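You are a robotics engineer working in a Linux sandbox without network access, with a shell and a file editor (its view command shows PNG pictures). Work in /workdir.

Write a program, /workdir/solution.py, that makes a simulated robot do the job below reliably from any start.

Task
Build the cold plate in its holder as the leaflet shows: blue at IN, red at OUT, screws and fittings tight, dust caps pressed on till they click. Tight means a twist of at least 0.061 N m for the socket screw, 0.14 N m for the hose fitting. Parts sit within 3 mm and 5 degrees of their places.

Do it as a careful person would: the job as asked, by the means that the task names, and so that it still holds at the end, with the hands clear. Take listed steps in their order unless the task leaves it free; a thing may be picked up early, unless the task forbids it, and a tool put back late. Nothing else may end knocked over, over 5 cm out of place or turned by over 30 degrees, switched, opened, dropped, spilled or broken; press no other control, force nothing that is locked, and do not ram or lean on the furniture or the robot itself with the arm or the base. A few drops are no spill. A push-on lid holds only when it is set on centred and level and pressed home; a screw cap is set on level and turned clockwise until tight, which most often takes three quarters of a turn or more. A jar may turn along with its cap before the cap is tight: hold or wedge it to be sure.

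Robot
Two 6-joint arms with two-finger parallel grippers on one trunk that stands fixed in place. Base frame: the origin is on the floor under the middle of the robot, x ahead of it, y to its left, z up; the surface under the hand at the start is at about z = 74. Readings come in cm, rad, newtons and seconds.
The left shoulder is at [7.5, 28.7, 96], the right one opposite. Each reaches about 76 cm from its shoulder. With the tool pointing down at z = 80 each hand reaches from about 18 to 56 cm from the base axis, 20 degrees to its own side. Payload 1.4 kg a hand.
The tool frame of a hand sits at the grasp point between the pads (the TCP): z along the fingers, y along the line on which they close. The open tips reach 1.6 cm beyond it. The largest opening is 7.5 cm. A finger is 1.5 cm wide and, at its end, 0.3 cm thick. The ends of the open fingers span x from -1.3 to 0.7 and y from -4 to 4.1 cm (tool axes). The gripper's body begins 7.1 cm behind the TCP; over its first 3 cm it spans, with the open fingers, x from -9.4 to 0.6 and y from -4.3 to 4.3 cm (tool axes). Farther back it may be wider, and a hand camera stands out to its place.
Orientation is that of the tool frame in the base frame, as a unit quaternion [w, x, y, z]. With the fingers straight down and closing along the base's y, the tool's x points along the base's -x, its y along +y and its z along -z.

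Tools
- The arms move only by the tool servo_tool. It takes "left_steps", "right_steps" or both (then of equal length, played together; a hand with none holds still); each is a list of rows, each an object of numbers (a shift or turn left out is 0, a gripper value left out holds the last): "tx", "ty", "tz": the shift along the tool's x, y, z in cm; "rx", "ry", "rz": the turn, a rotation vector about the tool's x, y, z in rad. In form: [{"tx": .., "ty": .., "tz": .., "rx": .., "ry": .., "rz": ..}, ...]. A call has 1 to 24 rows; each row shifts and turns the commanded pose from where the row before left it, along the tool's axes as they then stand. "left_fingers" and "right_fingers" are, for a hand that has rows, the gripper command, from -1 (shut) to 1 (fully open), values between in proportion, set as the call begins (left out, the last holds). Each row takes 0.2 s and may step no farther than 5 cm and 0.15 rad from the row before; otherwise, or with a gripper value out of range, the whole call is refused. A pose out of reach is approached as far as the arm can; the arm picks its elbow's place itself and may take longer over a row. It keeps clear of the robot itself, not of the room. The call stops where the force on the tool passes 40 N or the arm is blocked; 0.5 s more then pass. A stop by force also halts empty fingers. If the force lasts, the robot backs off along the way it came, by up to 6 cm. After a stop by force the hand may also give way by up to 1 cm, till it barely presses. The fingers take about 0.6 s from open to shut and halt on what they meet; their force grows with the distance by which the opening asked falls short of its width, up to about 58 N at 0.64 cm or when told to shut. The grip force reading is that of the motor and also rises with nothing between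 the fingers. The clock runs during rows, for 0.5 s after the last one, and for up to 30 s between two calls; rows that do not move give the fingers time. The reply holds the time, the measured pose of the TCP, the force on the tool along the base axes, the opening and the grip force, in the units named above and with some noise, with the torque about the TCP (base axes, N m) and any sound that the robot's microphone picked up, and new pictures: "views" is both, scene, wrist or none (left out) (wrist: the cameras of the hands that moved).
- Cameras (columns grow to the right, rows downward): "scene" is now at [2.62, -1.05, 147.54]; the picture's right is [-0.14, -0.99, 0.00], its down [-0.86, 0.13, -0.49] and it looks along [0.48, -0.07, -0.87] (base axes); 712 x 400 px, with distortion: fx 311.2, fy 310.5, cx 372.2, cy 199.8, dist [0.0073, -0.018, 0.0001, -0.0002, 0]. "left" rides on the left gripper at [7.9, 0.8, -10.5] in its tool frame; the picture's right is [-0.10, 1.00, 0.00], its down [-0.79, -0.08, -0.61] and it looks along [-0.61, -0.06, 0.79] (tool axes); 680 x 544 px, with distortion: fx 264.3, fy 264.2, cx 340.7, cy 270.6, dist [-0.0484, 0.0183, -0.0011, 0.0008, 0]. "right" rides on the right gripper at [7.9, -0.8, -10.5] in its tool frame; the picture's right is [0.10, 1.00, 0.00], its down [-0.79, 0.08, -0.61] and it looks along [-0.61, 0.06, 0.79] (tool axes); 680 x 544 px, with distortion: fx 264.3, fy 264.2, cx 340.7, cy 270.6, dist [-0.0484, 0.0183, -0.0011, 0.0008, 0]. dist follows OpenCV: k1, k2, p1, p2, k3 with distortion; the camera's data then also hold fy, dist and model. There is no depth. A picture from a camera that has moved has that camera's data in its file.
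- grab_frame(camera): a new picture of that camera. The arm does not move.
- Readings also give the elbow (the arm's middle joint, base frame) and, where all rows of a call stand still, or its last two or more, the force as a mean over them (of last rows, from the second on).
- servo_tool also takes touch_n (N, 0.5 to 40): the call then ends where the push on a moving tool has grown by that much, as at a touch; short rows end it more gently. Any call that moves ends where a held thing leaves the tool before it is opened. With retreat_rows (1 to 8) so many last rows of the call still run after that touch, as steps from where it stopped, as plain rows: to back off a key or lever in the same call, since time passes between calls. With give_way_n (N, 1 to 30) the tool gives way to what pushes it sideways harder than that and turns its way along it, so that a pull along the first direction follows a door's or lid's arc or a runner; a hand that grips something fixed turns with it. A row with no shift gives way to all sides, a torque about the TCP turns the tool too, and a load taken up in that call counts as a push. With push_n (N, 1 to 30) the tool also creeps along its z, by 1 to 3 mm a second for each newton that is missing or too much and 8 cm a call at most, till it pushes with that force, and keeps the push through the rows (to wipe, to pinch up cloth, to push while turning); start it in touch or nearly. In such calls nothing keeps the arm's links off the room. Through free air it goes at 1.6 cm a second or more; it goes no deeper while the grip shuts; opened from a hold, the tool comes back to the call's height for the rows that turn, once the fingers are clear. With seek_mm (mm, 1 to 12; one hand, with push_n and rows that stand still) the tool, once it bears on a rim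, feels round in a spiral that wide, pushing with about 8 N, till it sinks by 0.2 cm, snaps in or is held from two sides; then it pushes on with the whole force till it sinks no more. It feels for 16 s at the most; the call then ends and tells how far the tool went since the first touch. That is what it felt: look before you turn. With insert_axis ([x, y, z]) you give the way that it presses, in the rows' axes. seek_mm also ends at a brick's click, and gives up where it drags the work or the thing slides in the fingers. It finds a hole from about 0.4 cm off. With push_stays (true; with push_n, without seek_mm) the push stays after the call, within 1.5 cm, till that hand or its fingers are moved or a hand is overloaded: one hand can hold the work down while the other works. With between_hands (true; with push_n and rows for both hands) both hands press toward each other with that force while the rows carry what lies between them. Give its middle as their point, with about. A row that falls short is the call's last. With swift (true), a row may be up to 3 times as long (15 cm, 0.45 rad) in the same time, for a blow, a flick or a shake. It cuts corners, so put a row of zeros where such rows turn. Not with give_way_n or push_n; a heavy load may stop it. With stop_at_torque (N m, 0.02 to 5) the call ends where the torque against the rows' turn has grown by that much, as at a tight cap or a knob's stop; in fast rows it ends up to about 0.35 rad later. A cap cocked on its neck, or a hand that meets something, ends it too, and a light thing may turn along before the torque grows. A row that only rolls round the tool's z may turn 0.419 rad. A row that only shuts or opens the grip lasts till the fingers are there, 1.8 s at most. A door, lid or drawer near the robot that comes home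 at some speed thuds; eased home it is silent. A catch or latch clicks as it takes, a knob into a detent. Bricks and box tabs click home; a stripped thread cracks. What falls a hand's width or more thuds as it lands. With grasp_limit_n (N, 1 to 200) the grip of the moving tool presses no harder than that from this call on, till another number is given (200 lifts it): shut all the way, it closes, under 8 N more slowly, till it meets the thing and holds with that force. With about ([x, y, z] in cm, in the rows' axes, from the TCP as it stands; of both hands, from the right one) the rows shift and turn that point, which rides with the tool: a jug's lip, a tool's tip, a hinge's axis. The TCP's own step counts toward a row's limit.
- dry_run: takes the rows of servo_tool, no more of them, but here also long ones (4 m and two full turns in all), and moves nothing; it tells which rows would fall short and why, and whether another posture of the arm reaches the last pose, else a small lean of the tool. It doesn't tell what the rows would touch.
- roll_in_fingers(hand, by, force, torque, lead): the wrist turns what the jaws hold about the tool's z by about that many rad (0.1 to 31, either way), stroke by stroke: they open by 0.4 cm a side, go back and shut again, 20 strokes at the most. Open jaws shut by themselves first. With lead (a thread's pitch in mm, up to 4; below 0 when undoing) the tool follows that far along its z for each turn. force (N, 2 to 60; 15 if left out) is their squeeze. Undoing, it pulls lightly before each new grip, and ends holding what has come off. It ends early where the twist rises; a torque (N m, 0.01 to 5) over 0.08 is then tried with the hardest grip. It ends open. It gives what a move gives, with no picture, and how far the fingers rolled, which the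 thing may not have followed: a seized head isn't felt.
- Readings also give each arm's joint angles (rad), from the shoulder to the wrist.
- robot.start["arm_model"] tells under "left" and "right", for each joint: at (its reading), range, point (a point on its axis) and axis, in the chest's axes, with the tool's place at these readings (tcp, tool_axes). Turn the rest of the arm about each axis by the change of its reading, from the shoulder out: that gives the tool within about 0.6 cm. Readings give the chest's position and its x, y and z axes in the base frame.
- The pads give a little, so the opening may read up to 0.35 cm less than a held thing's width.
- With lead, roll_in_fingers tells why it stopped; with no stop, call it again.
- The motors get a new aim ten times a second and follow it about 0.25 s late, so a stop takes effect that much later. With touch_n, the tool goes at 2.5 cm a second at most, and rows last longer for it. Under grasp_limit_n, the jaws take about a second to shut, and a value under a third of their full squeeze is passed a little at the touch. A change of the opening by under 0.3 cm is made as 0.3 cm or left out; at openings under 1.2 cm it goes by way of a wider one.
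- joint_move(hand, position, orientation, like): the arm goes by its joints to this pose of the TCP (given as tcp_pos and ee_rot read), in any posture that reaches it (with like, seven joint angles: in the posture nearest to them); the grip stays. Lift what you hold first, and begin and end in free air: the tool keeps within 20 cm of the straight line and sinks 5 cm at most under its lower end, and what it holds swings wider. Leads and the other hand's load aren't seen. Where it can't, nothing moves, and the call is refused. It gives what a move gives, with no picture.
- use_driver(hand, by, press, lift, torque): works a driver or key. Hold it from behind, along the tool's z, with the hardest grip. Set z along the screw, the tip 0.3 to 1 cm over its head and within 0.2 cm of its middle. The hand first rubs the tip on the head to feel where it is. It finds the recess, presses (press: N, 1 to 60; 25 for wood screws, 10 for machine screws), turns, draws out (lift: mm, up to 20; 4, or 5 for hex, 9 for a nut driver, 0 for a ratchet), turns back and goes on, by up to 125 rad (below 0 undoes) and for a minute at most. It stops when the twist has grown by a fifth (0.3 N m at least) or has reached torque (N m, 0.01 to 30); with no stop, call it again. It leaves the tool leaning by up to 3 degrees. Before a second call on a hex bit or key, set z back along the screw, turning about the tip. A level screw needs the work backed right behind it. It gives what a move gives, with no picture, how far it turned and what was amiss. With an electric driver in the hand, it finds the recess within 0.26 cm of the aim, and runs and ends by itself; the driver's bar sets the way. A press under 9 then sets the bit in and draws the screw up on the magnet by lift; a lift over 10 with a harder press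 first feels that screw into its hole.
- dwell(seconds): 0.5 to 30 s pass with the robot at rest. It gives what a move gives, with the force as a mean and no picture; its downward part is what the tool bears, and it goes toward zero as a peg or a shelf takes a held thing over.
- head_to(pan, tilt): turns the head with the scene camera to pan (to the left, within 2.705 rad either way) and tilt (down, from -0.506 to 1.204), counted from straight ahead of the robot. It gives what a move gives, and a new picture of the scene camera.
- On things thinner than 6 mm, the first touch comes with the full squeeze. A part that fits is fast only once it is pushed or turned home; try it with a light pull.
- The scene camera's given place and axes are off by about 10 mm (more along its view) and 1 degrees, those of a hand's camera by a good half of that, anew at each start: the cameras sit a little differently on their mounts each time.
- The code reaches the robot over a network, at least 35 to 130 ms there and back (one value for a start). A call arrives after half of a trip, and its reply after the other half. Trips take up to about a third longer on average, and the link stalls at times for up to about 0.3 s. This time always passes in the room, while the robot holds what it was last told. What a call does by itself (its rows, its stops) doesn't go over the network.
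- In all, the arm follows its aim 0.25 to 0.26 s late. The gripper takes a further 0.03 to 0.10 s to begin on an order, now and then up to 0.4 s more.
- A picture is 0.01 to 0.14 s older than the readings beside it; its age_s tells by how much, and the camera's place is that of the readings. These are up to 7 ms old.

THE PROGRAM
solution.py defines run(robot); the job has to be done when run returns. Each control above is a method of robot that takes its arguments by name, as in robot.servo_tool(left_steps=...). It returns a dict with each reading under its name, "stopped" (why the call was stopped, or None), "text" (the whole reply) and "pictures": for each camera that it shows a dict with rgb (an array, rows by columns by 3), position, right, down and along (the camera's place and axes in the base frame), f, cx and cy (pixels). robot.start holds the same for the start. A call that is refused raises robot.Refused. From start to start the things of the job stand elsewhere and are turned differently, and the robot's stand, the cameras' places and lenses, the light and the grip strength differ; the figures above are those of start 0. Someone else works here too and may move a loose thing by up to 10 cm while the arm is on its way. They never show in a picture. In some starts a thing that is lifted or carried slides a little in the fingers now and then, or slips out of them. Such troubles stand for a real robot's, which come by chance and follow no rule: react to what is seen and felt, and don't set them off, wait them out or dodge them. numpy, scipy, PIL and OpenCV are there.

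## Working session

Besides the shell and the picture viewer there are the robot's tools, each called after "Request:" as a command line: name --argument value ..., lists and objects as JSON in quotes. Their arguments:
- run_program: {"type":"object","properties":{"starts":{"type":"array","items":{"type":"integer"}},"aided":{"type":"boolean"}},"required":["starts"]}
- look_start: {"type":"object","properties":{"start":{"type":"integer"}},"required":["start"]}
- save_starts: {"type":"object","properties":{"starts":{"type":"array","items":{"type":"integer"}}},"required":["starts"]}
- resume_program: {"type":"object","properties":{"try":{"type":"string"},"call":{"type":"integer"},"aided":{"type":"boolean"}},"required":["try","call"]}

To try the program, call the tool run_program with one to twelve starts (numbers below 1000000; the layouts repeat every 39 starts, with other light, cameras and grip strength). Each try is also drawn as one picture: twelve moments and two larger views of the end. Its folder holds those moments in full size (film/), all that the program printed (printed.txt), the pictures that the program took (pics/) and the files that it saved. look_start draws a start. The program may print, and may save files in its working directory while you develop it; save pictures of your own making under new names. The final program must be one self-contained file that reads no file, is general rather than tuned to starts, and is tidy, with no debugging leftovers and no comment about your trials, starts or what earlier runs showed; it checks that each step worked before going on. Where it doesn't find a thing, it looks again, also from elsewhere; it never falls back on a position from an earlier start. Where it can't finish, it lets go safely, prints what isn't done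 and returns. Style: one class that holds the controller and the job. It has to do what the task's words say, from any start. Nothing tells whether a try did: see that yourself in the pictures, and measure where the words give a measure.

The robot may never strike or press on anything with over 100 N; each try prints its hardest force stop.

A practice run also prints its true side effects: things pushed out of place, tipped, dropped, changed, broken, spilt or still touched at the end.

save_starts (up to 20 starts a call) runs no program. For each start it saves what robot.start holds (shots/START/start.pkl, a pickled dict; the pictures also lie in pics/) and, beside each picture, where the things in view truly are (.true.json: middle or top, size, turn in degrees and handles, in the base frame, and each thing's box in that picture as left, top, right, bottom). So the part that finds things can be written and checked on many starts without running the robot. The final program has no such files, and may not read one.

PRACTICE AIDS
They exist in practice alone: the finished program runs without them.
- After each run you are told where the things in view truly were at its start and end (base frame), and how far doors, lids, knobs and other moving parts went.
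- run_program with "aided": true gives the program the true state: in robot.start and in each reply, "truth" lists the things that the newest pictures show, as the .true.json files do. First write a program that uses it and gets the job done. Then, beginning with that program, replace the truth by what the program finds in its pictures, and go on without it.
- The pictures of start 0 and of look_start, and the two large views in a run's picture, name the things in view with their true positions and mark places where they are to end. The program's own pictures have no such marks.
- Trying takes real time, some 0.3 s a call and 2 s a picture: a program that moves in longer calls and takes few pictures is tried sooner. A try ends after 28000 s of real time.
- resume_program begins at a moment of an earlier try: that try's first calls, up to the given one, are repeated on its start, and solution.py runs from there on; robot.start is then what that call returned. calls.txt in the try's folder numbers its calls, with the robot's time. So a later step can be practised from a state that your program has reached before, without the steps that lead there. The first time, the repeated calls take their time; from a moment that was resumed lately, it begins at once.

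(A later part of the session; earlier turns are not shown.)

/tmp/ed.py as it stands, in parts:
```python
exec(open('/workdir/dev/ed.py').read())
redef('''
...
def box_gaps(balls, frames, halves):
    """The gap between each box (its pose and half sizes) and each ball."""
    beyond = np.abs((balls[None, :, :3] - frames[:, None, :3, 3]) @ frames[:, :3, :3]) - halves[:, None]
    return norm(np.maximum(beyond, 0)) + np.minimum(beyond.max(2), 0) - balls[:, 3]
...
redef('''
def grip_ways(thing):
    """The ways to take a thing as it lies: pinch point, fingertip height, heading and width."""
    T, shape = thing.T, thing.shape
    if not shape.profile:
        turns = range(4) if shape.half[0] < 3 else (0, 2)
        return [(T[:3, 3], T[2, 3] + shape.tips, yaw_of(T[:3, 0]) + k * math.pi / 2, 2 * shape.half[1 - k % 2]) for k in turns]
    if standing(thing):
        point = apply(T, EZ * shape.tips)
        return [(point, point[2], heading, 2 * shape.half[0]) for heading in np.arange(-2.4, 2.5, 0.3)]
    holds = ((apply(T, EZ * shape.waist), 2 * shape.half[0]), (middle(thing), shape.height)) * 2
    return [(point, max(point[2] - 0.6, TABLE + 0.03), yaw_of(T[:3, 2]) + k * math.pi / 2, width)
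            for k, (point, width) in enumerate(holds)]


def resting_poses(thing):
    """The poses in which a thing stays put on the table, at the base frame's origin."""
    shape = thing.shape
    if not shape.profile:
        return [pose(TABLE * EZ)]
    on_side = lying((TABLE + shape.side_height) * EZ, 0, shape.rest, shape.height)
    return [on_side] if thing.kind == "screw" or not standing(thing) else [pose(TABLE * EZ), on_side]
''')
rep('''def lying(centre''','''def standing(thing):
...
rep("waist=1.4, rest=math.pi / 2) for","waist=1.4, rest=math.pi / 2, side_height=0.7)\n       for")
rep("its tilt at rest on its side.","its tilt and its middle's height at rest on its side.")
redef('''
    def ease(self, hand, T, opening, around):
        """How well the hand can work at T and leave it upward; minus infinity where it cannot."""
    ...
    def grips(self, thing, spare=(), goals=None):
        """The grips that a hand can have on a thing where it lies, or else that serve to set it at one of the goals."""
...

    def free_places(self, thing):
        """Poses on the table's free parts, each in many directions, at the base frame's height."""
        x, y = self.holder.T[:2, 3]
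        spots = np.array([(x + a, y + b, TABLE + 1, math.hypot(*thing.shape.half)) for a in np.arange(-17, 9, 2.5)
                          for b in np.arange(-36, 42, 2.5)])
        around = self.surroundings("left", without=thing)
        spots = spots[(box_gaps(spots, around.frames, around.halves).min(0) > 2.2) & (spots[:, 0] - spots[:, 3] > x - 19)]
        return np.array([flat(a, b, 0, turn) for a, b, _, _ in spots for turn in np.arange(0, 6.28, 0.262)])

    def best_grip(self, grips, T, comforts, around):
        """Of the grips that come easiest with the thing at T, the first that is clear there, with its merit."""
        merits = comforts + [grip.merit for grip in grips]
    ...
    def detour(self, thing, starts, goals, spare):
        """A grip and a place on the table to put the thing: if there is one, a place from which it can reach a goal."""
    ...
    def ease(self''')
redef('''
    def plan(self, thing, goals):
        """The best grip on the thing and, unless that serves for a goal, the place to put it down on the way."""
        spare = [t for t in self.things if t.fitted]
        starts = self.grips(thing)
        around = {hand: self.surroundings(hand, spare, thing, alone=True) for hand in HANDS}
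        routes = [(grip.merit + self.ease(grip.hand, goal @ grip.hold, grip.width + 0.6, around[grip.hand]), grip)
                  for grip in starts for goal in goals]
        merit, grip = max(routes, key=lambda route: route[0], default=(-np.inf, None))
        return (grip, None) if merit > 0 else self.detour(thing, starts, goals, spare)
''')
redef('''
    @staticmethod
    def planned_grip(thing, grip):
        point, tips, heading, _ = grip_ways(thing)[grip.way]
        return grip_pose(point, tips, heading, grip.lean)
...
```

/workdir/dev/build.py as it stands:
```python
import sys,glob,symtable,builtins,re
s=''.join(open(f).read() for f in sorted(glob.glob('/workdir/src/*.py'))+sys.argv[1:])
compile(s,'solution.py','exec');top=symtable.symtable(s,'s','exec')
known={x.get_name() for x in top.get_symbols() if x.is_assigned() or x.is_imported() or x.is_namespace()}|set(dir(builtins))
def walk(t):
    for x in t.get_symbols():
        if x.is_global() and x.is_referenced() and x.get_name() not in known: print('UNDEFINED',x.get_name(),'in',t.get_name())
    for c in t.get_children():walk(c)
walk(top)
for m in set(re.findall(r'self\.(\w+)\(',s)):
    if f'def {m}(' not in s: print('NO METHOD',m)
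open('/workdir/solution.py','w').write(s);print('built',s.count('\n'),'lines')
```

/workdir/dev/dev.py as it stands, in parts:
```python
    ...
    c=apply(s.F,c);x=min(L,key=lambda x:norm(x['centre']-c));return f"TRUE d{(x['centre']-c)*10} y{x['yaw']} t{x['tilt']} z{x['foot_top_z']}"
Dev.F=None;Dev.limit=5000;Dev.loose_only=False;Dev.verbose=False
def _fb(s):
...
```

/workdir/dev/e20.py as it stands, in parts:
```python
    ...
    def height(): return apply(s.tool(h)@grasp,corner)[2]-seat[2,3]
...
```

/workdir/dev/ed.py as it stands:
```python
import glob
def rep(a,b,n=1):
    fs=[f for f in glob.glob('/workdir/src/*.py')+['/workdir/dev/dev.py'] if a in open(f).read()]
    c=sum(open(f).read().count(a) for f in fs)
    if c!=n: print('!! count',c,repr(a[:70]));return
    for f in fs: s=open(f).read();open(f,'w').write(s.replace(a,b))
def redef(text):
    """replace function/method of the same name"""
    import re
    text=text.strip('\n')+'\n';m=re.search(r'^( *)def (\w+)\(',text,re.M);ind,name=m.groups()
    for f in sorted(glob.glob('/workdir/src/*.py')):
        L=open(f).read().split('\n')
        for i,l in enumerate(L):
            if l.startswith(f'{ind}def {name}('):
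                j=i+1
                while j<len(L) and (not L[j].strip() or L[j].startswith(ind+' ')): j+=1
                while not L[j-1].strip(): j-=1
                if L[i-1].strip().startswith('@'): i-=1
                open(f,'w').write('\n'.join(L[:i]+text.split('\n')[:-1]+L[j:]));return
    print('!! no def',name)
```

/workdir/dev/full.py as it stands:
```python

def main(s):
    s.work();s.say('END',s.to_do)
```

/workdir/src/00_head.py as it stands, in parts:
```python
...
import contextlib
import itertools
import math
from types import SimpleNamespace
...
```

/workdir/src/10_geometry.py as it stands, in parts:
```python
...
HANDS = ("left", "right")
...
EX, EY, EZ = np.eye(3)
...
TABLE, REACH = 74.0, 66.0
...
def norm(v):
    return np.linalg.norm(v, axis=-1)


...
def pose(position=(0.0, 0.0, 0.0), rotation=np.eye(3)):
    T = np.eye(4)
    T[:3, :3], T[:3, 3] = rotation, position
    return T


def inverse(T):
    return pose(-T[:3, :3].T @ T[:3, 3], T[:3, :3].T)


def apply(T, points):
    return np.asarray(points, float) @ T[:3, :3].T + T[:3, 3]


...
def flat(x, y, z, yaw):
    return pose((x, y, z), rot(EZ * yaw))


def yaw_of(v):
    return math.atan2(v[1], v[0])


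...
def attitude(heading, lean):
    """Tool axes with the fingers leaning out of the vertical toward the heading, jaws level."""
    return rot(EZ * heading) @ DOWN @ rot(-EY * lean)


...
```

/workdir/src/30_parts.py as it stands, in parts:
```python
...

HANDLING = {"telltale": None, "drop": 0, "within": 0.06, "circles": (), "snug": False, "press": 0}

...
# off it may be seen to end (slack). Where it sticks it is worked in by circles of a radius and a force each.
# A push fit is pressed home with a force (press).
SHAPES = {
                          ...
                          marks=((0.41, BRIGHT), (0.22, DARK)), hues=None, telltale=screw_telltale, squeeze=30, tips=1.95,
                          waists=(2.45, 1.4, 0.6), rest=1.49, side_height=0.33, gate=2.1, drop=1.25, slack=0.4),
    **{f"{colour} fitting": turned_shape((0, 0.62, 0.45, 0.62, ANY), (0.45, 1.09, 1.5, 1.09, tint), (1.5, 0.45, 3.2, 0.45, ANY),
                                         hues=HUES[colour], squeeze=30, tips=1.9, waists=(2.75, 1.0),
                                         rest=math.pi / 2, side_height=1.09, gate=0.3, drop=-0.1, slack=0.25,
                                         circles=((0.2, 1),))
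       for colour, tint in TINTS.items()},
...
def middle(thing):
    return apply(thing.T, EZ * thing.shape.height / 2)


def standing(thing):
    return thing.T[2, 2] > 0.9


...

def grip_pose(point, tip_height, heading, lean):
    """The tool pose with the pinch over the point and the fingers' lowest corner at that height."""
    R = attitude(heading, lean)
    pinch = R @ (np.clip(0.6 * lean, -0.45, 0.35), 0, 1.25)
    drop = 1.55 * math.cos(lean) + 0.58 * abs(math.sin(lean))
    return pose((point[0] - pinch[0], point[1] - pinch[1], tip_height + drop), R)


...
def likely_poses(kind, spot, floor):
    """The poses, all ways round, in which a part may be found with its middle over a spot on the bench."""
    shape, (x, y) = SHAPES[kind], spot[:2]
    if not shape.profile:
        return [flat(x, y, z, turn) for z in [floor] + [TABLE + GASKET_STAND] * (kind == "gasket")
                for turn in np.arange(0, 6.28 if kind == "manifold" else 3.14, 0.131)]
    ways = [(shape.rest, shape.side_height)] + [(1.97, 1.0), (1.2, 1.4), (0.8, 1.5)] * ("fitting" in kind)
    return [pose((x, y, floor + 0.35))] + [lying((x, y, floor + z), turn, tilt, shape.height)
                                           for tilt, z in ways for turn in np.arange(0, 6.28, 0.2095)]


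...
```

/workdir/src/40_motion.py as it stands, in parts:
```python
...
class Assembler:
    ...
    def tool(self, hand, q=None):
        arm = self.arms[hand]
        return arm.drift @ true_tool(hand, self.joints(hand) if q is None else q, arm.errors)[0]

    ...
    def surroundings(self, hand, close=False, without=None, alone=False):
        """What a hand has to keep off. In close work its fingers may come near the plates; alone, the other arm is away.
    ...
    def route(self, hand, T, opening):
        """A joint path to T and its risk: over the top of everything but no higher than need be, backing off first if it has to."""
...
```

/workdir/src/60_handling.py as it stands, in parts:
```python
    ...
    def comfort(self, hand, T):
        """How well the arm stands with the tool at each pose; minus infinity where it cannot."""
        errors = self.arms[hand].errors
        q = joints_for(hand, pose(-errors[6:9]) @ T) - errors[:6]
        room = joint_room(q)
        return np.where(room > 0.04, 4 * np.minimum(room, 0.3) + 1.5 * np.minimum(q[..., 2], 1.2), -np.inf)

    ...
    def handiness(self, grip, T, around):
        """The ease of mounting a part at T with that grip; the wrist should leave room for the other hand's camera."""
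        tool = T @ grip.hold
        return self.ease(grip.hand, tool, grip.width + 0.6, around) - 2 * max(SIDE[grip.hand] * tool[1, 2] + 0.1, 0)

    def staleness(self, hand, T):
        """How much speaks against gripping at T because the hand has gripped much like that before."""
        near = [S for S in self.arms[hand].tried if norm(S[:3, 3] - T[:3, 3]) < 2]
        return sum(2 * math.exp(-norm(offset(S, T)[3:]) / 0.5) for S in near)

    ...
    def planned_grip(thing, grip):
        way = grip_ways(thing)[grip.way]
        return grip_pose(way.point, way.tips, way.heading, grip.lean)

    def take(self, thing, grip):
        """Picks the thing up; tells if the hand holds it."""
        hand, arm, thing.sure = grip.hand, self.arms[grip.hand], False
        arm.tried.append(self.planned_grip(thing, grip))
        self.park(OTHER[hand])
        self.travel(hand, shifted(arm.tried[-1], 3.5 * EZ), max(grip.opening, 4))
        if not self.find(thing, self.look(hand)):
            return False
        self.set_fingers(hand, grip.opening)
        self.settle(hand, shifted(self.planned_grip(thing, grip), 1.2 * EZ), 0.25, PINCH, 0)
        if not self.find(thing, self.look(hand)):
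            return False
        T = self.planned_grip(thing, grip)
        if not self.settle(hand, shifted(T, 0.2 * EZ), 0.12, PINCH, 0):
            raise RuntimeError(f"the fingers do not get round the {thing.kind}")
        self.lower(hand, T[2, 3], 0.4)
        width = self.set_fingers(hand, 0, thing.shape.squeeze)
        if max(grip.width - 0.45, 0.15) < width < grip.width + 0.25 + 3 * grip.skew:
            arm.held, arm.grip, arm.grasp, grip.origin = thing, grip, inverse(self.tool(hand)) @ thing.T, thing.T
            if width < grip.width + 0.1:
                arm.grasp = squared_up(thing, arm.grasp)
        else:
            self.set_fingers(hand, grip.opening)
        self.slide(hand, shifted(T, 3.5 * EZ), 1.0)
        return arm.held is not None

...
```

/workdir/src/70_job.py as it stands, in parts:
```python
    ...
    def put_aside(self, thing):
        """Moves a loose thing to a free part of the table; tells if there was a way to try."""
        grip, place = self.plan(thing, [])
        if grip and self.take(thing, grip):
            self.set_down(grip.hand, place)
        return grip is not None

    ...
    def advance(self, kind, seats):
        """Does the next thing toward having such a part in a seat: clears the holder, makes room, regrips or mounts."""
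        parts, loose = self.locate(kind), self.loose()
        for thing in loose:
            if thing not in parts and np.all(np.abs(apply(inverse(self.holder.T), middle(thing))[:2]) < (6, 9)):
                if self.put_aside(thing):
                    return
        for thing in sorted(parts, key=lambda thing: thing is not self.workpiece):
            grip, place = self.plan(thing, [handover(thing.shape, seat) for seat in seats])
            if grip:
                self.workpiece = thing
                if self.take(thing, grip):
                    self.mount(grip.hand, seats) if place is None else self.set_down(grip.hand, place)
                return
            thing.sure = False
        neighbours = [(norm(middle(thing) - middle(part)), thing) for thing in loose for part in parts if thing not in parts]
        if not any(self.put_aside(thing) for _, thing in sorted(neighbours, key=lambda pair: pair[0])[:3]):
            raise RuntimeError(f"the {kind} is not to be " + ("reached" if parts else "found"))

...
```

```bash
cd /workdir; cat > /tmp/ed1.py <<'E'
exec(open('/workdir/dev/ed.py').read())
redef('''def grip_pose(point, tip_height, heading, lean, aside=0.0):
    """The tool pose with the fingers' lowest corner at that height and, over the point, the pads' middle or a place aside of it."""
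    R = attitude(heading, lean)
    pinch = R @ (np.clip(np.clip(0.6 * lean, -0.45, 0.35) + aside, -0.5, 0.45), 0, 1.25)
    drop = 1.55 * math.cos(lean) + 0.58 * abs(math.sin(lean))
    return pose((point[0] - pinch[0], point[1] - pinch[1], tip_height + drop), R)
''')
redef('''def grip_ways(thing):
    """The ways to take a thing as it lies; the jaws square a skew one up. Those with a flaw will only do for laying it elsewhere."""
    T, shape, skews = thing.T, thing.shape, (0, 0.18, -0.18, 0.36, -0.36)
    if not shape.profile:
        holds = [(T[:3, 3] + shift * T[:3, turn], T[2, 3] + shape.tips, yaw_of(T[:3, turn]), 0, 2 * shape.half[1 - turn], 2 * abs(shift))
                 for turn in (0, 1) if shape.half[1 - turn] < 3 for shift in (0, 1.1, -1.1)]
    elif standing(thing):
        point, skews = apply(T, EZ * shape.waists[0]), (0,)
        holds = [(point, point[2] + shape.tips - shape.waists[0], heading, 0, girth(shape, shape.waists[0]), 0)
                 for heading in np.arange(-1.5, 1.6, 0.3)]
    else:
        along, skews = yaw_of(T[:3, 2]), skews + (0.6, -0.6)
        floor = T[2, 3] + min(z * T[2, 2] - r * norm(T[2, :2]) for row in shape.profile for z, r in (row[:2], row[2:4]))
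        holds = [(apply(T, EZ * z), along, 0, girth(shape, z), 0.2 * k) for k, z in enumerate(shape.waists)]
        holds += [(middle(thing), along + math.pi / 2, aside, shape.height, 0.6 + 3 * abs(aside)) for aside in (0, 0.5, -0.5)]
        holds = [(point, max(point[2] - depth, floor), heading, aside, width, flaw + 2 * (0.55 - depth))
                 for depth in (0.55, 0.2) for point, heading, aside, width, flaw in holds]
    return [SimpleNamespace(pose=functools.partial(grip_pose, point, tips, heading + back + skew, aside=aside),
                            squared=functools.partial(grip_pose, point, tips, heading + back, aside=aside),
                            width=width, flaw=flaw + abs(skew) * bool(shape.profile), skew=abs(skew))
            for point, tips, heading, aside, width, flaw in holds for back in (0, math.pi) for skew in skews]
''')
rep('''def grip_pose(point''','''def girth(shape, z):
    return 2 * next(radius for _, radius, top, _, _ in shape.profile if top > z)


def grip_pose(point''')
redef('''    def grips(self, thing, around, goals=None, worst=2.0):
        """The grips that a hand can have on a thing where it lies, or else that serve to set it at one of the goals."""
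        found, ways, round_ = [], grip_ways(thing), thing.shape.profile and standing(thing)
        for hand, lean in itertools.product(HANDS, np.arange(-0.72, 0.95, 0.05)):
            options = []
            for number, way in enumerate(ways[:1] if goals and round_ else ways):
                drawback = way.flaw + 5 * way.skew
                if drawback > (0 if goals else worst):
                    continue
                hold = inverse(thing.T) @ way.squared(lean)
                poses = np.array(goals) @ hold if goals else way.pose(lean)[None]
                poses = poses[self.comfort(hand, poses) > 0]
                for play in (0.6,) if goals else (1.6, 0.7):
                    opening = min(way.width + play + min(way.width, 3) * way.skew, 7.5)
                    merit = max((self.ease(hand, T, opening, around[hand]) for T in poses), default=-np.inf)
                    if merit > 0:
                        merit += play - drawback - 0.7 * abs(lean - 0.1) - self.staleness(hand, way.pose(lean))
                        options.append(SimpleNamespace(merit=merit, hand=hand, way=number, lean=lean, hold=hold, width=way.width,
                                                       opening=opening, flaw=way.flaw, skew=way.skew))
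                        break
            found += sorted(options, key=lambda grip: -grip.merit)[:1 if round_ else None]
        return found
''')
redef('''    def free_places(self, thing):
        """Poses on the table's free parts before and beside the holder, each in many directions, at the base frame's height."""
        (x, y), (length, width) = self.holder.T[:2, 3], thing.shape.half
        places = np.array([flat(x + a, y + b, 0, turn) for a in np.arange(-17, 9, 2.5) for b in np.arange(-36, 42, 2.5)
                           if a < 0 or abs(b) > 10 for turn in np.arange(0, 6.28, 0.262)])
        around = self.surroundings("left", without=thing)
        for end in (0, length - width, width - length):
            balls = np.c_[places[:, :3] @ (end, 0, TABLE + 1, 1), np.full(len(places), width + 2.5)]
            places = places[(box_gaps(balls, around.frames, around.halves).min(0) > 0) & (balls[:, 0] - width > x - 18.5)]
        return places
''')
redef('''    def plan(self, thing, goals):
        """The best grip on the thing and, unless that serves for a goal, the place to put it down on the way."""
        around, at_goal = ({hand: self.surroundings(hand, close, thing, alone=True) for hand in HANDS}
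                           for close in (not thing.shape.profile, True))
        for worst in (2.0, np.inf):
            starts = self.grips(thing, around, worst=worst)
            routes = [(grip.merit + self.handiness(grip, goal, at_goal[grip.hand]), grip)
                      for grip in starts if grip.merit > 0 and not grip.flaw for goal in goals]
            merit, grip = max(routes, key=lambda route: route[0], default=(-np.inf, None))
            grip, place = (grip, None) if merit > 0 else self.detour(thing, starts, goals, around, at_goal)
            if grip:
                break
        return grip, place
''')
rep('''        way = grip_ways(thing)[grip.way]
        return grip_pose(way.point, way.tips, way.heading, grip.lean)
''','''        return grip_ways(thing)[grip.way].pose(grip.lean)
''')
rep('import itertools\n','import functools\nimport itertools\n')
rep('''            if thing not in parts and np.all(np.abs(apply(inverse(self.holder.T), middle(thing))[:2]) < (6, 9)):
                if self.put_aside(thing):
                    return
''','''            x, y, _ = apply(inverse(self.holder.T), middle(thing))
            if thing not in parts and abs(y) < 9 and (abs(x) < 6 or x > 0 and kind == "base") and self.put_aside(thing):
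                return
''')
rep("clears the holder, makes room, regrips or mounts.\"\"\"","clears the holder and behind it, makes room, regrips or mounts.\"\"\"")
rep('''    ways = [(shape.rest, shape.side_height)] + [(1.97, 1.0), (1.2, 1.4), (0.8, 1.5)] * ("fitting" in kind)
''','''    ways = [(shape.rest, shape.side_height), *shape.slants]
''')
rep('HANDLING = {"telltale": None, "drop"','HANDLING = {"telltale": None, "slants": (), "drop"')
rep('''waists=(2.45, 1.4, 0.6), rest=1.49, side_height=0.33, gate=2.1, drop=1.25, slack=0.4),''','''waists=(2.45, 1.4, 0.6), rest=1.49, side_height=0.33, slants=((1.15, 0.8), (1.9, 0.75)),
                          gate=2.1, drop=1.25, slack=0.4),''')
rep('''rest=math.pi / 2, side_height=1.09, gate=0.3, drop=-0.1, slack=0.25,
                                         circles=((0.2, 1),))''','''rest=math.pi / 2, side_height=1.09, slants=((1.97, 1.0), (1.2, 1.4), (0.8, 1.5)),
                                         gate=0.3, drop=-0.1, slack=0.25, circles=((0.2, 1),))''')
rep('''its tilt and its middle's height at rest on its side.
''','''its tilt and its middle's height at rest on its side, and where it
# leans on something (slants).
''')
rep('''# A push fit is pressed home with a force (press).''','''# A snug one has to land right in its pocket instead. A push fit is pressed home with a force (press).''')
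E
python /tmp/ed1.py; python dev/build.py dev/dev.py dev/full.py; grep -n "def best_fit" -A24 src/20_vision.py; export OMP_NUM_THREADS=1 OPENBLAS_NUM_THREADS=1; (timeout 400 python dev/pl.py '[6,17,5]' 0 1 > /tmp/p0.txt 2>&1 & timeout 400 python dev/pl.py '[15,25,26]' 0 1; wait); cat /tmp/p0.txt
```

```text
UNDEFINED CUR in misfit
UNDEFINED CUR in print
built 2021 lines
207:def best_fit(views, guesses, shape, radius, spread, basis=np.eye(6), outline_at=None):
208-    """The best fit of a shape to the views, from guesses that may be so many cm off along the level.
209-
210-    outline_at(T) gives the shape's outline less what is hidden at that pose.
211-    """
212-    fits = [SimpleNamespace(T=guesses[0], score=0.0, count=0, sign=0.0)]
213-    for view in views:
214-        for guess, T in sweep(view, guesses, shape.outline, radius)[:6]:
215-            centre, level = (apply(S, EZ * shape.height / 2) for S in (T, guess))
216-            if unit(centre - view.T[:3, 3])[2] < -0.5:
217-                T = shifted(T, on_level(view.T[:3, 3], centre, level[2]) - centre)
218-            outline = outline_at(T) if outline_at else shape.outline
219-            fit = fit_pose(views, T, outline, spread, (6, 3, 2, 2), basis)
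220-            if len(views) > 1:
221-                singles = [fit_pose([v], fit.T, outline, (0.07,) * 3, (3, 2), np.eye(6)[:, :3]) for v in views]
222-                fit.score = sum(one.score * one.count for one in singles) / max(sum(one.count for one in singles), 1)
223-            unhidden = sum(len(shape.outline(apply(inverse(T), v.T[:3, 3]))) for v in views)
224-            fit.score *= min(2.5 * fit.count / max(unhidden, 25), 1)
225-            fit.sign = np.mean([shape.telltale(v, fit.T) for v in views]) if shape.telltale else 0.0
226-            fits.append(fit)
227-    return max(fits, key=lambda fit: fit.score + 0.2 * fit.sign)
228-
229-
230-def turned_outline(profile, eye, spacing=0.1):
231-    """Visible edges of a body of revolution about z; a profile row is z0, r0, z1, r1, colour direction."""
15 [48. -2.] Bl33fl45fl30Gl33Ml33Sr-21Sr-21Sr5(0.6)>r-24Sr5>r-21Fr42Fr-24Cr16>l-21Cr39>l-21 36s
25 [54. -2.] Bl45fl42fl36Gr48Ml48Sr42Sl42Sr-21Sr-24(0.8)>r-21Fr13>r-24Fr39(0.6)>r-24Cr45(0.6)>r-21Cr33 29s
26 [38.  3.] Bl7fr53fl7Gl7Ml2Sr-15Sl-21Sr-27>r42Sl33Fr42>l-24Fl48Cr36Cr30 27s
6 [38. -7.] Bl16fr7fr53(2.2)>r7Gr7Ml5>l16Sr-21(0.6)>l-21Sr-36(0.6)>r36Sr-36(2.1)>r33Sr-1(1.0)>r-21Fr5Fr-21>r-24Cr13>l-21Cr-21 78s
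17 [48. 13.] Bl25fl7fl7Gl7Ml7Sl48Sl-18Sl-18Sr5>r-21Fl16Fr5>r-24Cr28(0.6)>l-21Cl42 29s
5 [58.  3.] Bl50fr45fl39Gl48Ml-33Sr-21Sl36Sr5>r-21Sr-24>r-21Fl45Fr-24Cr36>r-21Cr42>r-21 22s
```

```bash
cd /workdir; cat > /tmp/ed1.py <<'E'
exec(open('/workdir/dev/ed.py').read())
rep('''            arm.held, arm.grip, arm.grasp, grip.origin = thing, grip, inverse(self.tool(hand)) @ thing.T, thing.T
''','''            arm.held, arm.grip, arm.grasp, grip.origin = thing, grip, inverse(self.tool(hand)) @ thing.T, T @ inverse(grip.hold)
''')
E
python /tmp/ed1.py; for d in runs/04[0345]_*; do grep -B3 "slipped" $d/o.txt | grep "take\|slipped\|STOPPED" | cut -c1-60 | tr '\n' ' ' | sed "s|^|${d#runs/}: |;s/PRINT Mishap: the//g;s/has slipped out of the fing[a-z]*/SLIP/g;s/STOPPED[^[]*/X /g"; echo; done | grep .
```

```text
040_start115: [828] take True w2.98 [829] X [829]  screw SLIP 
040_start88: [547] X [547]  manifold SLIP 
040_start89: [648] take True w2.99 [649] X [649]  fin SLIP [1246] X [1246]  red fitting has slipped out of the  
043_start115: [217] X [217]  fin SLIP [408] take True w5.58 [409] X [409]  manifold SLIP 
043_start88: [149] take True w5.58 [150] X [150]  base SLIP 
044_start106: [327] X [327]  fin SLIP 
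044_start86: [885] X [885]  fin SLIP 
044_start89: [180] X [180]  base SLIP 
045_start115: [171] X [171]  base SLIP 
```

```bash
cd /workdir; sed -i 's/Dev.limit=5000/Dev.limit=7500/' dev/dev.py; python dev/build.py dev/dev.py dev/full.py && python -c "import solution"
```

```text
UNDEFINED CUR in misfit
UNDEFINED CUR in print
built 2021 lines
```

Request:
run_program --starts '[84,93,95,104,119,145,154,127,82,83,97,114]' --aided true

```text
start 84: the program ran to its end; ended at 3383 s after 1790 calls; force stops 0; side effects: none; picture: runs/048_start84/film.png
truly, at the start (base frame, cm): copper base plate middle [40.4, 11.4, 74.9], turned -82.0 degrees; skived fin insert middle [26.4, -8.8, 74.6], turned 80.0 degrees; skived fin insert middle [20.6, 13.3, 74.6], turned 123.0 degrees; fibre gasket middle [26.5, 11.0, 75.8], turned -90.0 degrees; manifold block middle [39.1, 32.1, 74.8], turned -156.0 degrees; socket screw middle [28.6, -15.1, 74.3], turned -65.0 degrees; socket screw middle [19.4, -9.5, 74.3], turned 151.0 degrees; socket screw middle [19.0, -20.4, 74.3], turned -118.0 degrees; socket screw middle [23.0, -24.8, 74.3], turned 112.0 degrees; hose fitting middle [30.6, -17.2, 75.5], turned 69.0 degrees; dust cap middle [43.0, -24.6, 74.7], turned -123.0 degrees; hose fitting middle [36.9, -32.4, 75.1], turned -117.0 degrees; dust cap middle [29.9, -34.2, 74.7], turned 100.0 degrees; hex driver middle [35.1, -39.1, 80.9], turned -90.0 degrees; fansink leaflet middle [60.6, -30.0, 87.3], turned 90.0 degrees; cold plate leaflet middle [64.9, 19.4, 87.3], turned -93.0 degrees
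truly, at the end (base frame, cm): copper base plate middle [38.5, -7.0, 75.7], turned -90.0 degrees; fibre gasket middle [38.5, -7.0, 75.7], turned -90.0 degrees; manifold block middle [38.5, -7.0, 76.6], turned -90.0 degrees; socket screw middle [40.5, -2.2, 76.5], turned 141.0 degrees; socket screw middle [36.5, -11.8, 76.5], turned -167.0 degrees; socket screw middle [40.5, -11.8, 76.5], turned 11.0 degrees; socket screw middle [36.5, -2.2, 76.5], turned -89.0 degrees; hose fitting middle [38.5, -4.6, 78.5], turned 26.0 degrees; dust cap middle [38.5, -4.6, 79.5], turned 91.0 degrees; hose fitting middle [38.5, -9.4, 78.5], turned 106.0 degrees; dust cap middle [38.5, -9.4, 79.5], turned -75.0 degrees; hex driver middle [35.1, -39.1, 80.9], turned -90.0 degrees

start 93: the program ran to its end; ended at 3180 s after 1604 calls; force stops 0; side effects: cp red cap is still touched; picture: runs/048_start93/film.png
truly, at the start (base frame, cm): copper base plate middle [47.6, 17.3, 74.9], turned 119.0 degrees; skived fin insert middle [59.2, 0.6, 74.6], turned 179.0 degrees; skived fin insert middle [35.0, -3.9, 74.6], turned 115.0 degrees; fibre gasket middle [36.5, 16.0, 75.8], turned -90.0 degrees; manifold block middle [57.5, 33.4, 74.8], turned 82.0 degrees; socket screw middle [38.2, -19.6, 74.3], turned 106.0 degrees; socket screw middle [31.7, -27.3, 74.3], turned -89.0 degrees; socket screw middle [37.4, -22.8, 74.3], turned 133.0 degrees; socket screw middle [31.7, -38.7, 74.3], turned -81.0 degrees; hose fitting middle [32.3, -10.3, 75.1], turned -71.0 degrees; dust cap middle [52.5, -16.5, 74.7], turned 68.0 degrees; hose fitting middle [39.9, -33.5, 75.1], turned -116.0 degrees; dust cap middle [57.2, -20.5, 74.7], turned -56.0 degrees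; hex driver middle [45.1, -34.1, 80.9], turned -90.0 degrees; fansink leaflet middle [70.6, -25.0, 87.3], turned 90.0 degrees
truly, at the end (base frame, cm): copper base plate middle [48.5, -2.0, 75.7], turned 90.0 degrees; fibre gasket middle [48.5, -2.0, 75.7], turned -90.0 degrees; manifold block middle [48.5, -2.0, 76.6], turned -90.0 degrees; socket screw middle [46.5, 2.8, 76.5], turned -117.0 degrees; socket screw middle [46.5, -6.8, 76.5], turned -166.0 degrees; socket screw middle [50.5, 2.8, 76.5], turned 89.0 degrees; socket screw middle [50.5, -6.8, 76.5], turned -133.0 degrees; hose fitting middle [48.5, 0.4, 78.5], turned -73.0 degrees; dust cap middle [48.5, 0.4, 79.5], turned 60.0 degrees; hose fitting middle [48.5, -4.3, 78.5], turned 179.0 degrees; dust cap middle [48.4, -4.7, 81.3], turned -57.0 degrees; hex driver middle [45.1, -34.1, 80.9], turned -90.0 degrees; fansink leaflet middle [70.6, -25.0, 87.3], turned 90.0 degrees; cold plate leaflet middle [76.7, 21.8, 87.3], turned -96.0 degrees

start 95: the program ran to its end; ended at 2656 s after 1430 calls; force stops 0; side effects: none; picture: runs/048_start95/film.png
truly, at the start (base frame, cm): copper base plate middle [46.5, 34.5, 74.9], turned -90.0 degrees; skived fin insert middle [38.5, 11.2, 74.6], turned -143.0 degrees; skived fin insert middle [32.6, 5.5, 74.6], turned -113.0 degrees; fibre gasket middle [36.5, 31.0, 75.8], turned -90.0 degrees; manifold block middle [36.1, 51.0, 74.8], turned 19.0 degrees; socket screw middle [36.9, 6.2, 74.3], turned -113.0 degrees; socket screw middle [27.7, 4.1, 74.3], turned -113.0 degrees; socket screw middle [29.7, -1.1, 74.3], turned -166.0 degrees; socket screw middle [31.1, -8.0, 74.3], turned 169.0 degrees; hose fitting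 middle [43.5, -2.6, 76.3], turned -90.0 degrees; dust cap middle [55.0, -5.5, 74.7], turned -83.0 degrees; hose fitting middle [31.0, -15.8, 75.1], turned -176.0 degrees; dust cap middle [54.4, -14.0, 74.7], turned 147.0 degrees; hex driver middle [45.1, -19.1, 80.9], turned -90.0 degrees; cold plate leaflet middle [64.9, 33.6, 87.3], turned -89.0 degrees
truly, at the end (base frame, cm): copper base plate middle [48.5, 13.0, 75.7], turned 90.0 degrees; fibre gasket middle [48.5, 13.1, 75.7], turned 90.0 degrees; manifold block middle [48.5, 13.1, 76.6], turned -90.0 degrees; socket screw middle [50.5, 17.8, 76.5], turned 43.0 degrees; socket screw middle [46.5, 8.2, 76.5], turned -17.0 degrees; socket screw middle [46.5, 17.8, 76.5], turned -95.0 degrees; socket screw middle [50.5, 8.2, 76.5], turned -68.0 degrees; hose fitting middle [48.5, 15.5, 78.5], turned -158.0 degrees; dust cap middle [48.5, 15.5, 79.5], turned 119.0 degrees; hose fitting middle [48.5, 10.7, 78.5], turned -179.0 degrees; dust cap middle [48.5, 10.7, 79.5], turned -149.0 degrees; hex driver middle [45.1, -19.1, 80.9], turned -90.0 degrees

start 104: the program ran to its end; ended at 1533 s after 714 calls; force stops 0; side effects: none; picture: runs/048_start104/film.png
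truly, at the start (base frame, cm): copper base plate middle [44.3, 24.7, 74.9], turned -99.0 degrees; skived fin insert middle [20.0, 24.7, 74.6], turned -118.0 degrees; skived fin insert middle [29.1, 7.7, 74.6], turned -42.0 degrees; fibre gasket middle [26.5, 21.0, 75.8], turned -90.0 degrees; manifold block middle [33.1, 35.2, 74.8], turned 138.0 degrees; socket screw middle [28.8, -4.0, 74.3], turned -49.0 degrees; socket screw middle [26.8, 2.6, 74.3], turned 156.0 degrees; socket screw middle [21.7, -25.0, 74.3], turned -127.0 degrees; socket screw middle [29.4, -20.9, 74.3], turned -119.0 degrees; hose fitting middle [44.3, -14.1, 75.1], turned 77.0 degrees; dust cap middle [41.5, -8.8, 74.7], turned -75.0 degrees; hose fitting middle [39.4, -14.0, 75.1], turned 66.0 degrees; dust cap middle [43.8, -24.3, 74.7], turned 176.0 degrees; hex driver middle [35.1, -29.1, 80.9], turned -90.0 degrees; fansink leaflet middle [60.6, -20.0, 87.3], turned 90.0 degrees; cold plate leaflet middle [62.0, 31.5, 87.3], turned -94.0 degrees
truly, at the end (base frame, cm): copper base plate middle [38.5, 3.0, 75.7], turned -90.0 degrees; skived fin insert middle [38.4, 5.1, 76.0], turned -90.0 degrees; skived fin insert middle [38.5, 0.9, 75.9], turned -90.0 degrees; fibre gasket middle [43.9, 6.8, 74.9], turned -90.0 degrees; manifold block middle [33.1, 35.2, 74.8], turned 138.0 degrees; socket screw middle [29.1, -0.5, 74.3], turned 164.0 degrees; socket screw middle [24.5, -1.3, 74.3], turned 14.0 degrees; socket screw middle [21.7, -25.0, 74.3], turned -127.0 degrees; hose fitting middle [44.3, -14.1, 75.1], turned 77.0 degrees; dust cap middle [24.0, 6.9, 74.7], turned 1.0 degrees; hose fitting middle [39.4, -14.0, 75.1], turned 66.0 degrees; dust cap middle [43.8, -24.3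, 74.7], turned 176.0 degrees; hex driver middle [35.1, -29.1, 80.9], turned -90.0 degrees

start 119: the program ran to its end; ended at 2309 s after 1135 calls; force stops 0; side effects: none; picture: runs/048_start119/film.png
truly, at the start (base frame, cm): copper base plate middle [42.0, 26.3, 74.9], turned 132.0 degrees; skived fin insert middle [31.1, 7.6, 74.6], turned 50.0 degrees; skived fin insert middle [45.7, -19.4, 74.6], turned -176.0 degrees; fibre gasket middle [31.5, 26.0, 75.8], turned -90.0 degrees; manifold block middle [31.0, 42.3, 74.8], turned 34.0 degrees; socket screw middle [34.1, 0.0, 74.3], turned 169.0 degrees; socket screw middle [25.6, 9.3, 74.3], turned 48.0 degrees; socket screw middle [27.5, 1.8, 74.3], turned -169.0 degrees; socket screw middle [41.4, -17.5, 74.3], turned -174.0 degrees; hose fitting middle [38.5, -7.6, 76.3], turned -90.0 degrees; dust cap middle [61.4, 10.2, 74.7], turned 97.0 degrees; hose fitting middle [42.3, -9.4, 75.1], turned 132.0 degrees; dust cap middle [50.2, -9.7, 74.7], turned -48.0 degrees; hex driver middle [40.1, -24.1, 80.9], turned -90.0 degrees; cold plate leaflet middle [64.3, 35.9, 87.3], turned -84.0 degrees
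truly, at the end (base frame, cm): copper base plate middle [43.5, 8.0, 75.7], turned 90.0 degrees; fibre gasket middle [43.4, 8.0, 75.7], turned -90.0 degrees; manifold block middle [43.5, 7.9, 76.6], turned -90.0 degrees; socket screw middle [41.5, 3.2, 76.5], turned -76.0 degrees; socket screw middle [45.5, 12.8, 76.5], turned 87.0 degrees; socket screw middle [41.5, 12.8, 76.5], turned 15.0 degrees; socket screw middle [45.5, 3.2, 76.5], turned 56.0 degrees; hose fitting middle [43.5, 10.3, 78.5], turned -124.0 degrees; dust cap middle [43.5, 10.3, 79.5], turned -121.0 degrees; hose fitting middle [43.5, 5.5, 78.5], turned -46.0 degrees; dust cap middle [43.5, 5.5, 79.5], turned -175.0 degrees; hex driver middle [40.1, -24.1, 80.9], turned -90.0 degrees

start 145: the program ran to its end; ended at 2461 s after 1305 calls; force stops 1, the hardest at 40 N; side effects: none; picture: runs/048_start145/film.png
truly, at the start (base frame, cm): copper base plate middle [52.7, 25.5, 74.9], turned -89.0 degrees; skived fin insert middle [46.3, 31.9, 74.6], turned -102.0 degrees; skived fin insert middle [41.9, 5.2, 74.6], turned -114.0 degrees; fibre gasket middle [41.5, 21.0, 75.8], turned -90.0 degrees; manifold block middle [62.6, 25.7, 74.8], turned -77.0 degrees; socket screw middle [36.0, -4.2, 74.3], turned -105.0 degrees; socket screw middle [43.2, -11.3, 74.3], turned 55.0 degrees; socket screw middle [43.1, -13.9, 74.3], turned -146.0 degrees; socket screw middle [35.7, -20.7, 74.3], turned -159.0 degrees; hose fitting middle [52.3, -12.2, 75.1], turned 32.0 degrees; dust cap middle [61.6, -11.1, 74.7], turned -145.0 degrees; hose fitting middle [55.9, -18.0, 75.1], turned 38.0 degrees; dust cap middle [44.2, -27.8, 74.7], turned -87.0 degrees; hex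 driver middle [50.1, -29.1, 80.9], turned -90.0 degrees
truly, at the end (base frame, cm): copper base plate middle [53.5, 3.0, 75.7], turned -90.0 degrees; skived fin insert middle [53.5, 0.9, 75.9], turned -90.0 degrees; fibre gasket middle [53.5, 3.0, 75.7], turned -90.0 degrees; manifold block middle [53.5, 3.0, 76.6], turned -90.0 degrees; socket screw middle [51.5, 7.8, 76.5], turned 31.0 degrees; socket screw middle [55.5, 7.8, 76.5], turned -164.0 degrees; socket screw middle [55.5, -1.8, 76.5], turned 137.0 degrees; socket screw middle [51.5, -1.8, 76.5], turned -173.0 degrees; hose fitting middle [53.5, 5.4, 78.5], turned -175.0 degrees; dust cap middle [61.6, -11.1, 74.7], turned -145.0 degrees; hose fitting middle [65.2, 0.5, 75.0], turned -154.0 degrees; dust cap middle [44.2, -27.8, 74.7], turned -87.0 degrees; hex driver middle [50.1, -29.1, 80.9], turned -90.0 degrees

start 154: the program ran to its end; ended at 2753 s after 1449 calls; force stops 0; side effects: none; picture: runs/048_start154/film.png
truly, at the start (base frame, cm): copper base plate middle [57.9, 20.3, 74.9], turned -100.0 degrees; skived fin insert middle [35.6, -9.1, 74.6], turned -172.0 degrees; skived fin insert middle [48.8, 22.2, 74.6], turned -2.0 degrees; fibre gasket middle [41.5, 21.0, 75.8], turned -90.0 degrees; manifold block middle [50.3, 41.5, 74.8], turned 160.0 degrees; socket screw middle [42.7, 1.4, 74.3], turned -85.0 degrees; socket screw middle [53.0, -10.8, 74.3], turned -105.0 degrees; socket screw middle [35.3, -4.8, 74.3], turned -106.0 degrees; socket screw middle [53.7, -20.6, 74.3], turned -173.0 degrees; hose fitting middle [40.3, -3.7, 75.1], turned -124.0 degrees; dust cap middle [60.8, -8.5, 74.7], turned 93.0 degrees; hose fitting middle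 [61.3, -20.5, 75.1], turned -8.0 degrees; dust cap middle [57.7, -28.7, 74.7], turned 155.0 degrees; hex driver middle [50.1, -29.1, 80.9], turned -90.0 degrees
truly, at the end (base frame, cm): copper base plate middle [53.5, 3.0, 75.7], turned -90.0 degrees; manifold block middle [53.5, 3.0, 76.6], turned -90.0 degrees; hose fitting middle [53.5, 0.0, 78.2], turned -178.0 degrees; dust cap middle [60.8, -8.5, 74.7], turned 93.0 degrees; hose fitting middle [61.3, -20.5, 75.1], turned -8.0 degrees; dust cap middle [57.7, -28.7, 74.7], turned 155.0 degrees; hex driver middle [50.1, -29.1, 80.9], turned -90.0 degrees

start 127: the program ran to its end; ended at 2599 s after 1385 calls; force stops 0; side effects: none; picture: runs/048_start127/film.png
truly, at the start (base frame, cm): copper base plate middle [51.3, 24.8, 74.9], turned -86.0 degrees; skived fin insert middle [35.7, 21.1, 74.6], turned -29.0 degrees; skived fin insert middle [63.4, 10.3, 74.6], turned -150.0 degrees; fibre gasket middle [41.5, 21.0, 75.8], turned -90.0 degrees; manifold block middle [60.2, 25.9, 74.8], turned 88.0 degrees; socket screw middle [38.1, 2.0, 74.3], turned -111.0 degrees; socket screw middle [44.6, 1.9, 74.3], turned 40.0 degrees; socket screw middle [43.1, -16.2, 74.3], turned -124.0 degrees; socket screw middle [44.2, -6.1, 74.3], turned -140.0 degrees; hose fitting middle [54.5, 4.6, 75.9], turned -65.0 degrees; dust cap middle [59.8, -14.0, 74.7], turned -9.0 degrees; hose fitting middle [56.4, -24.5, 75.1], turned -122.0 degrees; dust cap middle [52.8, -13.5, 74.7], turned -69.0 degrees; hex driver middle [50.1, -29.1, 80.9], turned -90.0 degrees
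truly, at the end (base frame, cm): copper base plate middle [53.5, 3.0, 75.7], turned -90.0 degrees; fibre gasket middle [53.6, 3.0, 75.7], turned -90.0 degrees; manifold block middle [53.5, 3.0, 76.6], turned -90.0 degrees; socket screw middle [55.5, -1.8, 76.5], turned 156.0 degrees; socket screw middle [55.5, 7.8, 76.5], turned 108.0 degrees; socket screw middle [51.5, -1.8, 76.5], turned 166.0 degrees; socket screw middle [51.5, 7.8, 76.5], turned -178.0 degrees; hose fitting middle [53.5, 5.4, 78.5], turned 106.0 degrees; dust cap middle [53.5, 5.4, 79.5], turned -105.0 degrees; hose fitting middle [53.6, 0.6, 78.5], turned -149.0 degrees; dust cap middle [53.6, 0.6, 79.5], turned -176.0 degrees; hex driver middle [50.1, -29.1, 80.9], turned -90.0 degrees

start 82: the program ran to its end; ended at 2907 s after 1561 calls; force stops 1, the hardest at 44 N; side effects: none; picture: runs/048_start82/film.png
truly, at the start (base frame, cm): copper base plate middle [53.4, 28.4, 74.9], turned -98.0 degrees; skived fin insert middle [38.4, 38.2, 74.6], turned 53.0 degrees; skived fin insert middle [38.5, -23.2, 74.6], turned -77.0 degrees; fibre gasket middle [41.5, 26.0, 75.8], turned -90.0 degrees; manifold block middle [53.7, 47.7, 74.8], turned 173.0 degrees; socket screw middle [42.3, 2.4, 74.3], turned 156.0 degrees; socket screw middle [37.8, -9.1, 74.3], turned 79.0 degrees; socket screw middle [43.5, -9.6, 74.3], turned -120.0 degrees; socket screw middle [34.3, -15.6, 74.3], turned -62.0 degrees; hose fitting middle [57.1, -9.4, 75.1], turned 96.0 degrees; dust cap middle [54.7, -3.1, 74.7], turned -114.0 degrees; hose fitting middle [53.3, -17.9, 75.1], turned -134.0 degrees; dust cap middle [61.4, -12.5, 74.7], turned 92.0 degrees; hex driver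 middle [50.1, -24.1, 80.9], turned -90.0 degrees; cold plate leaflet middle [76.2, 31.4, 87.3], turned -99.0 degrees
truly, at the end (base frame, cm): copper base plate middle [53.5, 8.0, 75.7], turned 90.0 degrees; fibre gasket middle [53.5, 8.0, 75.7], turned -90.0 degrees; manifold block middle [53.5, 8.0, 76.6], turned -90.0 degrees; socket screw middle [51.5, 12.8, 76.5], turned 98.0 degrees; socket screw middle [51.5, 3.2, 76.5], turned 85.0 degrees; socket screw middle [55.5, 12.8, 76.5], turned 159.0 degrees; socket screw middle [55.5, 3.2, 76.5], turned 47.0 degrees; hose fitting middle [53.5, 10.4, 78.5], turned 77.0 degrees; dust cap middle [53.5, 10.4, 79.5], turned 152.0 degrees; hose fitting middle [53.5, 5.6, 78.5], turned 27.0 degrees; dust cap middle [53.5, 5.6, 79.5], turned -77.0 degrees; hex driver middle [50.1, -24.1, 80.9], turned -90.0 degrees

start 83: the program ran to its end; ended at 848 s after 498 calls; force stops 0; side effects: none; picture: runs/048_start83/film.png
truly, at the start (base frame, cm): copper base plate middle [57.7, 21.7, 74.9], turned -105.0 degrees; skived fin insert middle [61.0, -10.2, 74.6], turned 0.0 degrees; skived fin insert middle [47.0, 11.2, 74.6], turned -163.0 degrees; fibre gasket middle [46.5, 21.0, 75.8], turned -90.0 degrees; manifold block middle [49.2, 36.4, 74.8], turned -81.0 degrees; socket screw middle [39.5, 0.4, 74.3], turned 144.0 degrees; socket screw middle [45.5, -13.5, 75.7], turned -90.0 degrees; socket screw middle [41.4, -25.1, 74.3], turned 159.0 degrees; socket screw middle [49.5, -24.8, 74.3], turned -127.0 degrees; hose fitting middle [44.0, -0.9, 75.1], turned 172.0 degrees; dust cap middle [63.7, -16.8, 74.7], turned -145.0 degrees; hose fitting middle [48.8, -30.5, 75.1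], turned 98.0 degrees; dust cap middle [61.2, -21.9, 74.7], turned -52.0 degrees; hex driver middle [55.1, -29.1, 80.9], turned -90.0 degrees
truly, at the end (base frame, cm): copper base plate middle [59.3, 44.3, 74.9], turned -180.0 degrees; skived fin insert middle [61.0, -10.2, 74.6], turned 0.0 degrees; skived fin insert middle [47.0, 11.2, 74.6], turned -163.0 degrees; fibre gasket middle [46.5, 21.0, 75.8], turned -90.0 degrees; manifold block middle [49.0, 36.3, 74.8], turned -79.0 degrees; socket screw middle [39.5, 0.4, 74.3], turned 144.0 degrees; socket screw middle [45.5, -13.5, 75.7], turned -90.0 degrees; socket screw middle [41.4, -25.1, 74.3], turned 159.0 degrees; socket screw middle [49.5, -24.8, 74.3], turned -127.0 degrees; hose fitting middle [44.0, -0.9, 75.1], turned 172.0 degrees; dust cap middle [63.7, -16.8, 74.7], turned -145.0 degrees; hose fitting middle [48.8, -30.5, 75.1], turned 98.0 degrees; dust cap middle [61.2, -21.9, 74.7], turned -52.0 degrees; hex driver middle [55.1, -29.1, 80.9], turned -90.0 degrees

start 97: the program ran to its end; ended at 1536 s after 714 calls; force stops 0; side effects: none; picture: runs/048_start97/film.png
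truly, at the start (base frame, cm): copper base plate middle [38.7, 25.4, 74.9], turned -94.0 degrees; skived fin insert middle [21.8, -21.0, 74.6], turned 41.0 degrees; skived fin insert middle [24.0, -1.1, 74.6], turned 67.0 degrees; fibre gasket middle [26.5, 26.0, 75.8], turned -90.0 degrees; manifold block middle [31.9, 43.4, 74.8], turned -47.0 degrees; socket screw middle [29.9, -9.6, 74.3], turned -156.0 degrees; socket screw middle [25.5, -8.5, 75.7], turned -90.0 degrees; socket screw middle [30.6, -27.6, 74.3], turned -168.0 degrees; socket screw middle [27.3, -20.8, 74.3], turned -56.0 degrees; hose fitting middle [38.4, -7.4, 75.1], turned -10.0 degrees; dust cap middle [47.6, 1.2, 74.7], turned 29.0 degrees; hose fitting middle [38.5, -15.9, 75.0], turned 66.0 degrees; dust cap middle [47.2, -17.6, 74.7], turned 105.0 degrees; hex driver middle [35.1, -24.1, 80.9], turned -90.0 degrees; cold plate leaflet middle [58.2, 38.3, 87.3], turned -102.0 degrees; fansink leaflet middle [60.6, -15.0, 87.3], turned 90.0 degrees
truly, at the end (base frame, cm): copper base plate middle [38.5, 8.0, 75.7], turned -90.0 degrees; skived fin insert middle [38.5, 10.1, 75.9], turned -90.0 degrees; skived fin insert middle [38.5, 5.9, 75.9], turned 90.0 degrees; fibre gasket middle [38.5, 7.9, 75.7], turned -90.0 degrees; manifold block middle [38.5, 7.9, 76.6], turned -90.0 degrees; socket screw middle [36.5, 12.8, 76.9], turned 110.0 degrees; socket screw middle [40.5, 3.2, 76.9], turned 26.0 degrees; hose fitting middle [38.4, -7.4, 75.1], turned -10.0 degrees; dust cap middle [28.9, -0.9, 74.7], turned -43.0 degrees; hose fitting middle [38.5, -15.9, 75.0], turned 66.0 degrees; dust cap middle [47.2, -17.6, 74.7], turned 105.0 degrees; hex driver middle [35.1, -24.1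, 80.9], turned -90.0 degrees; cold plate leaflet middle [58.2, 38.3, 87.3], turned -102.0 degrees

start 114: the program ran to its end; ended at 2953 s after 1688 calls; force stops 3, the hardest at 40 N; side effects: none; picture: runs/048_start114/film.png
truly, at the start (base frame, cm): copper base plate middle [59.2, 35.4, 74.9], turned 66.0 degrees; skived fin insert middle [45.3, 17.4, 74.6], turned 138.0 degrees; skived fin insert middle [66.0, 5.5, 74.6], turned -21.0 degrees; fibre gasket middle [46.5, 31.0, 75.8], turned -90.0 degrees; manifold block middle [48.8, 54.5, 74.8], turned 171.0 degrees; socket screw middle [45.8, 10.7, 74.3], turned -145.0 degrees; socket screw middle [40.1, 14.0, 74.3], turned 131.0 degrees; socket screw middle [45.5, -6.5, 75.7], turned -90.0 degrees; socket screw middle [49.2, -7.4, 74.3], turned 168.0 degrees; hose fitting middle [51.9, 15.3, 75.1], turned 118.0 degrees; dust cap middle [61.0, 1.2, 74.7], turned 177.0 degrees; hose fitting middle [52.6, 2.0, 75.1], turned 56.0 degrees; dust cap middle [66.8, -1.8, 74.7], turned -11.0 degrees; hex driver middle [55.1, -19.1, 80.9], turned -90.0 degrees
truly, at the end (base frame, cm): copper base plate middle [58.5, 13.0, 75.7], turned -90.0 degrees; fibre gasket middle [58.5, 13.0, 75.7], turned 90.0 degrees; manifold block middle [58.5, 13.0, 76.6], turned -90.0 degrees; socket screw middle [56.5, 17.8, 76.5], turned 154.0 degrees; socket screw middle [60.5, 17.8, 76.5], turned -74.0 degrees; socket screw middle [56.5, 8.2, 76.5], turned 161.0 degrees; hose fitting middle [58.5, 15.4, 78.5], turned 74.0 degrees; dust cap middle [58.5, 15.4, 79.5], turned 57.0 degrees; hose fitting middle [58.5, 10.6, 78.5], turned 30.0 degrees; dust cap middle [58.5, 10.6, 79.5],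 turned 118.0 degrees; hex driver middle [55.1, -19.1, 80.9], turned -90.0 degrees
```

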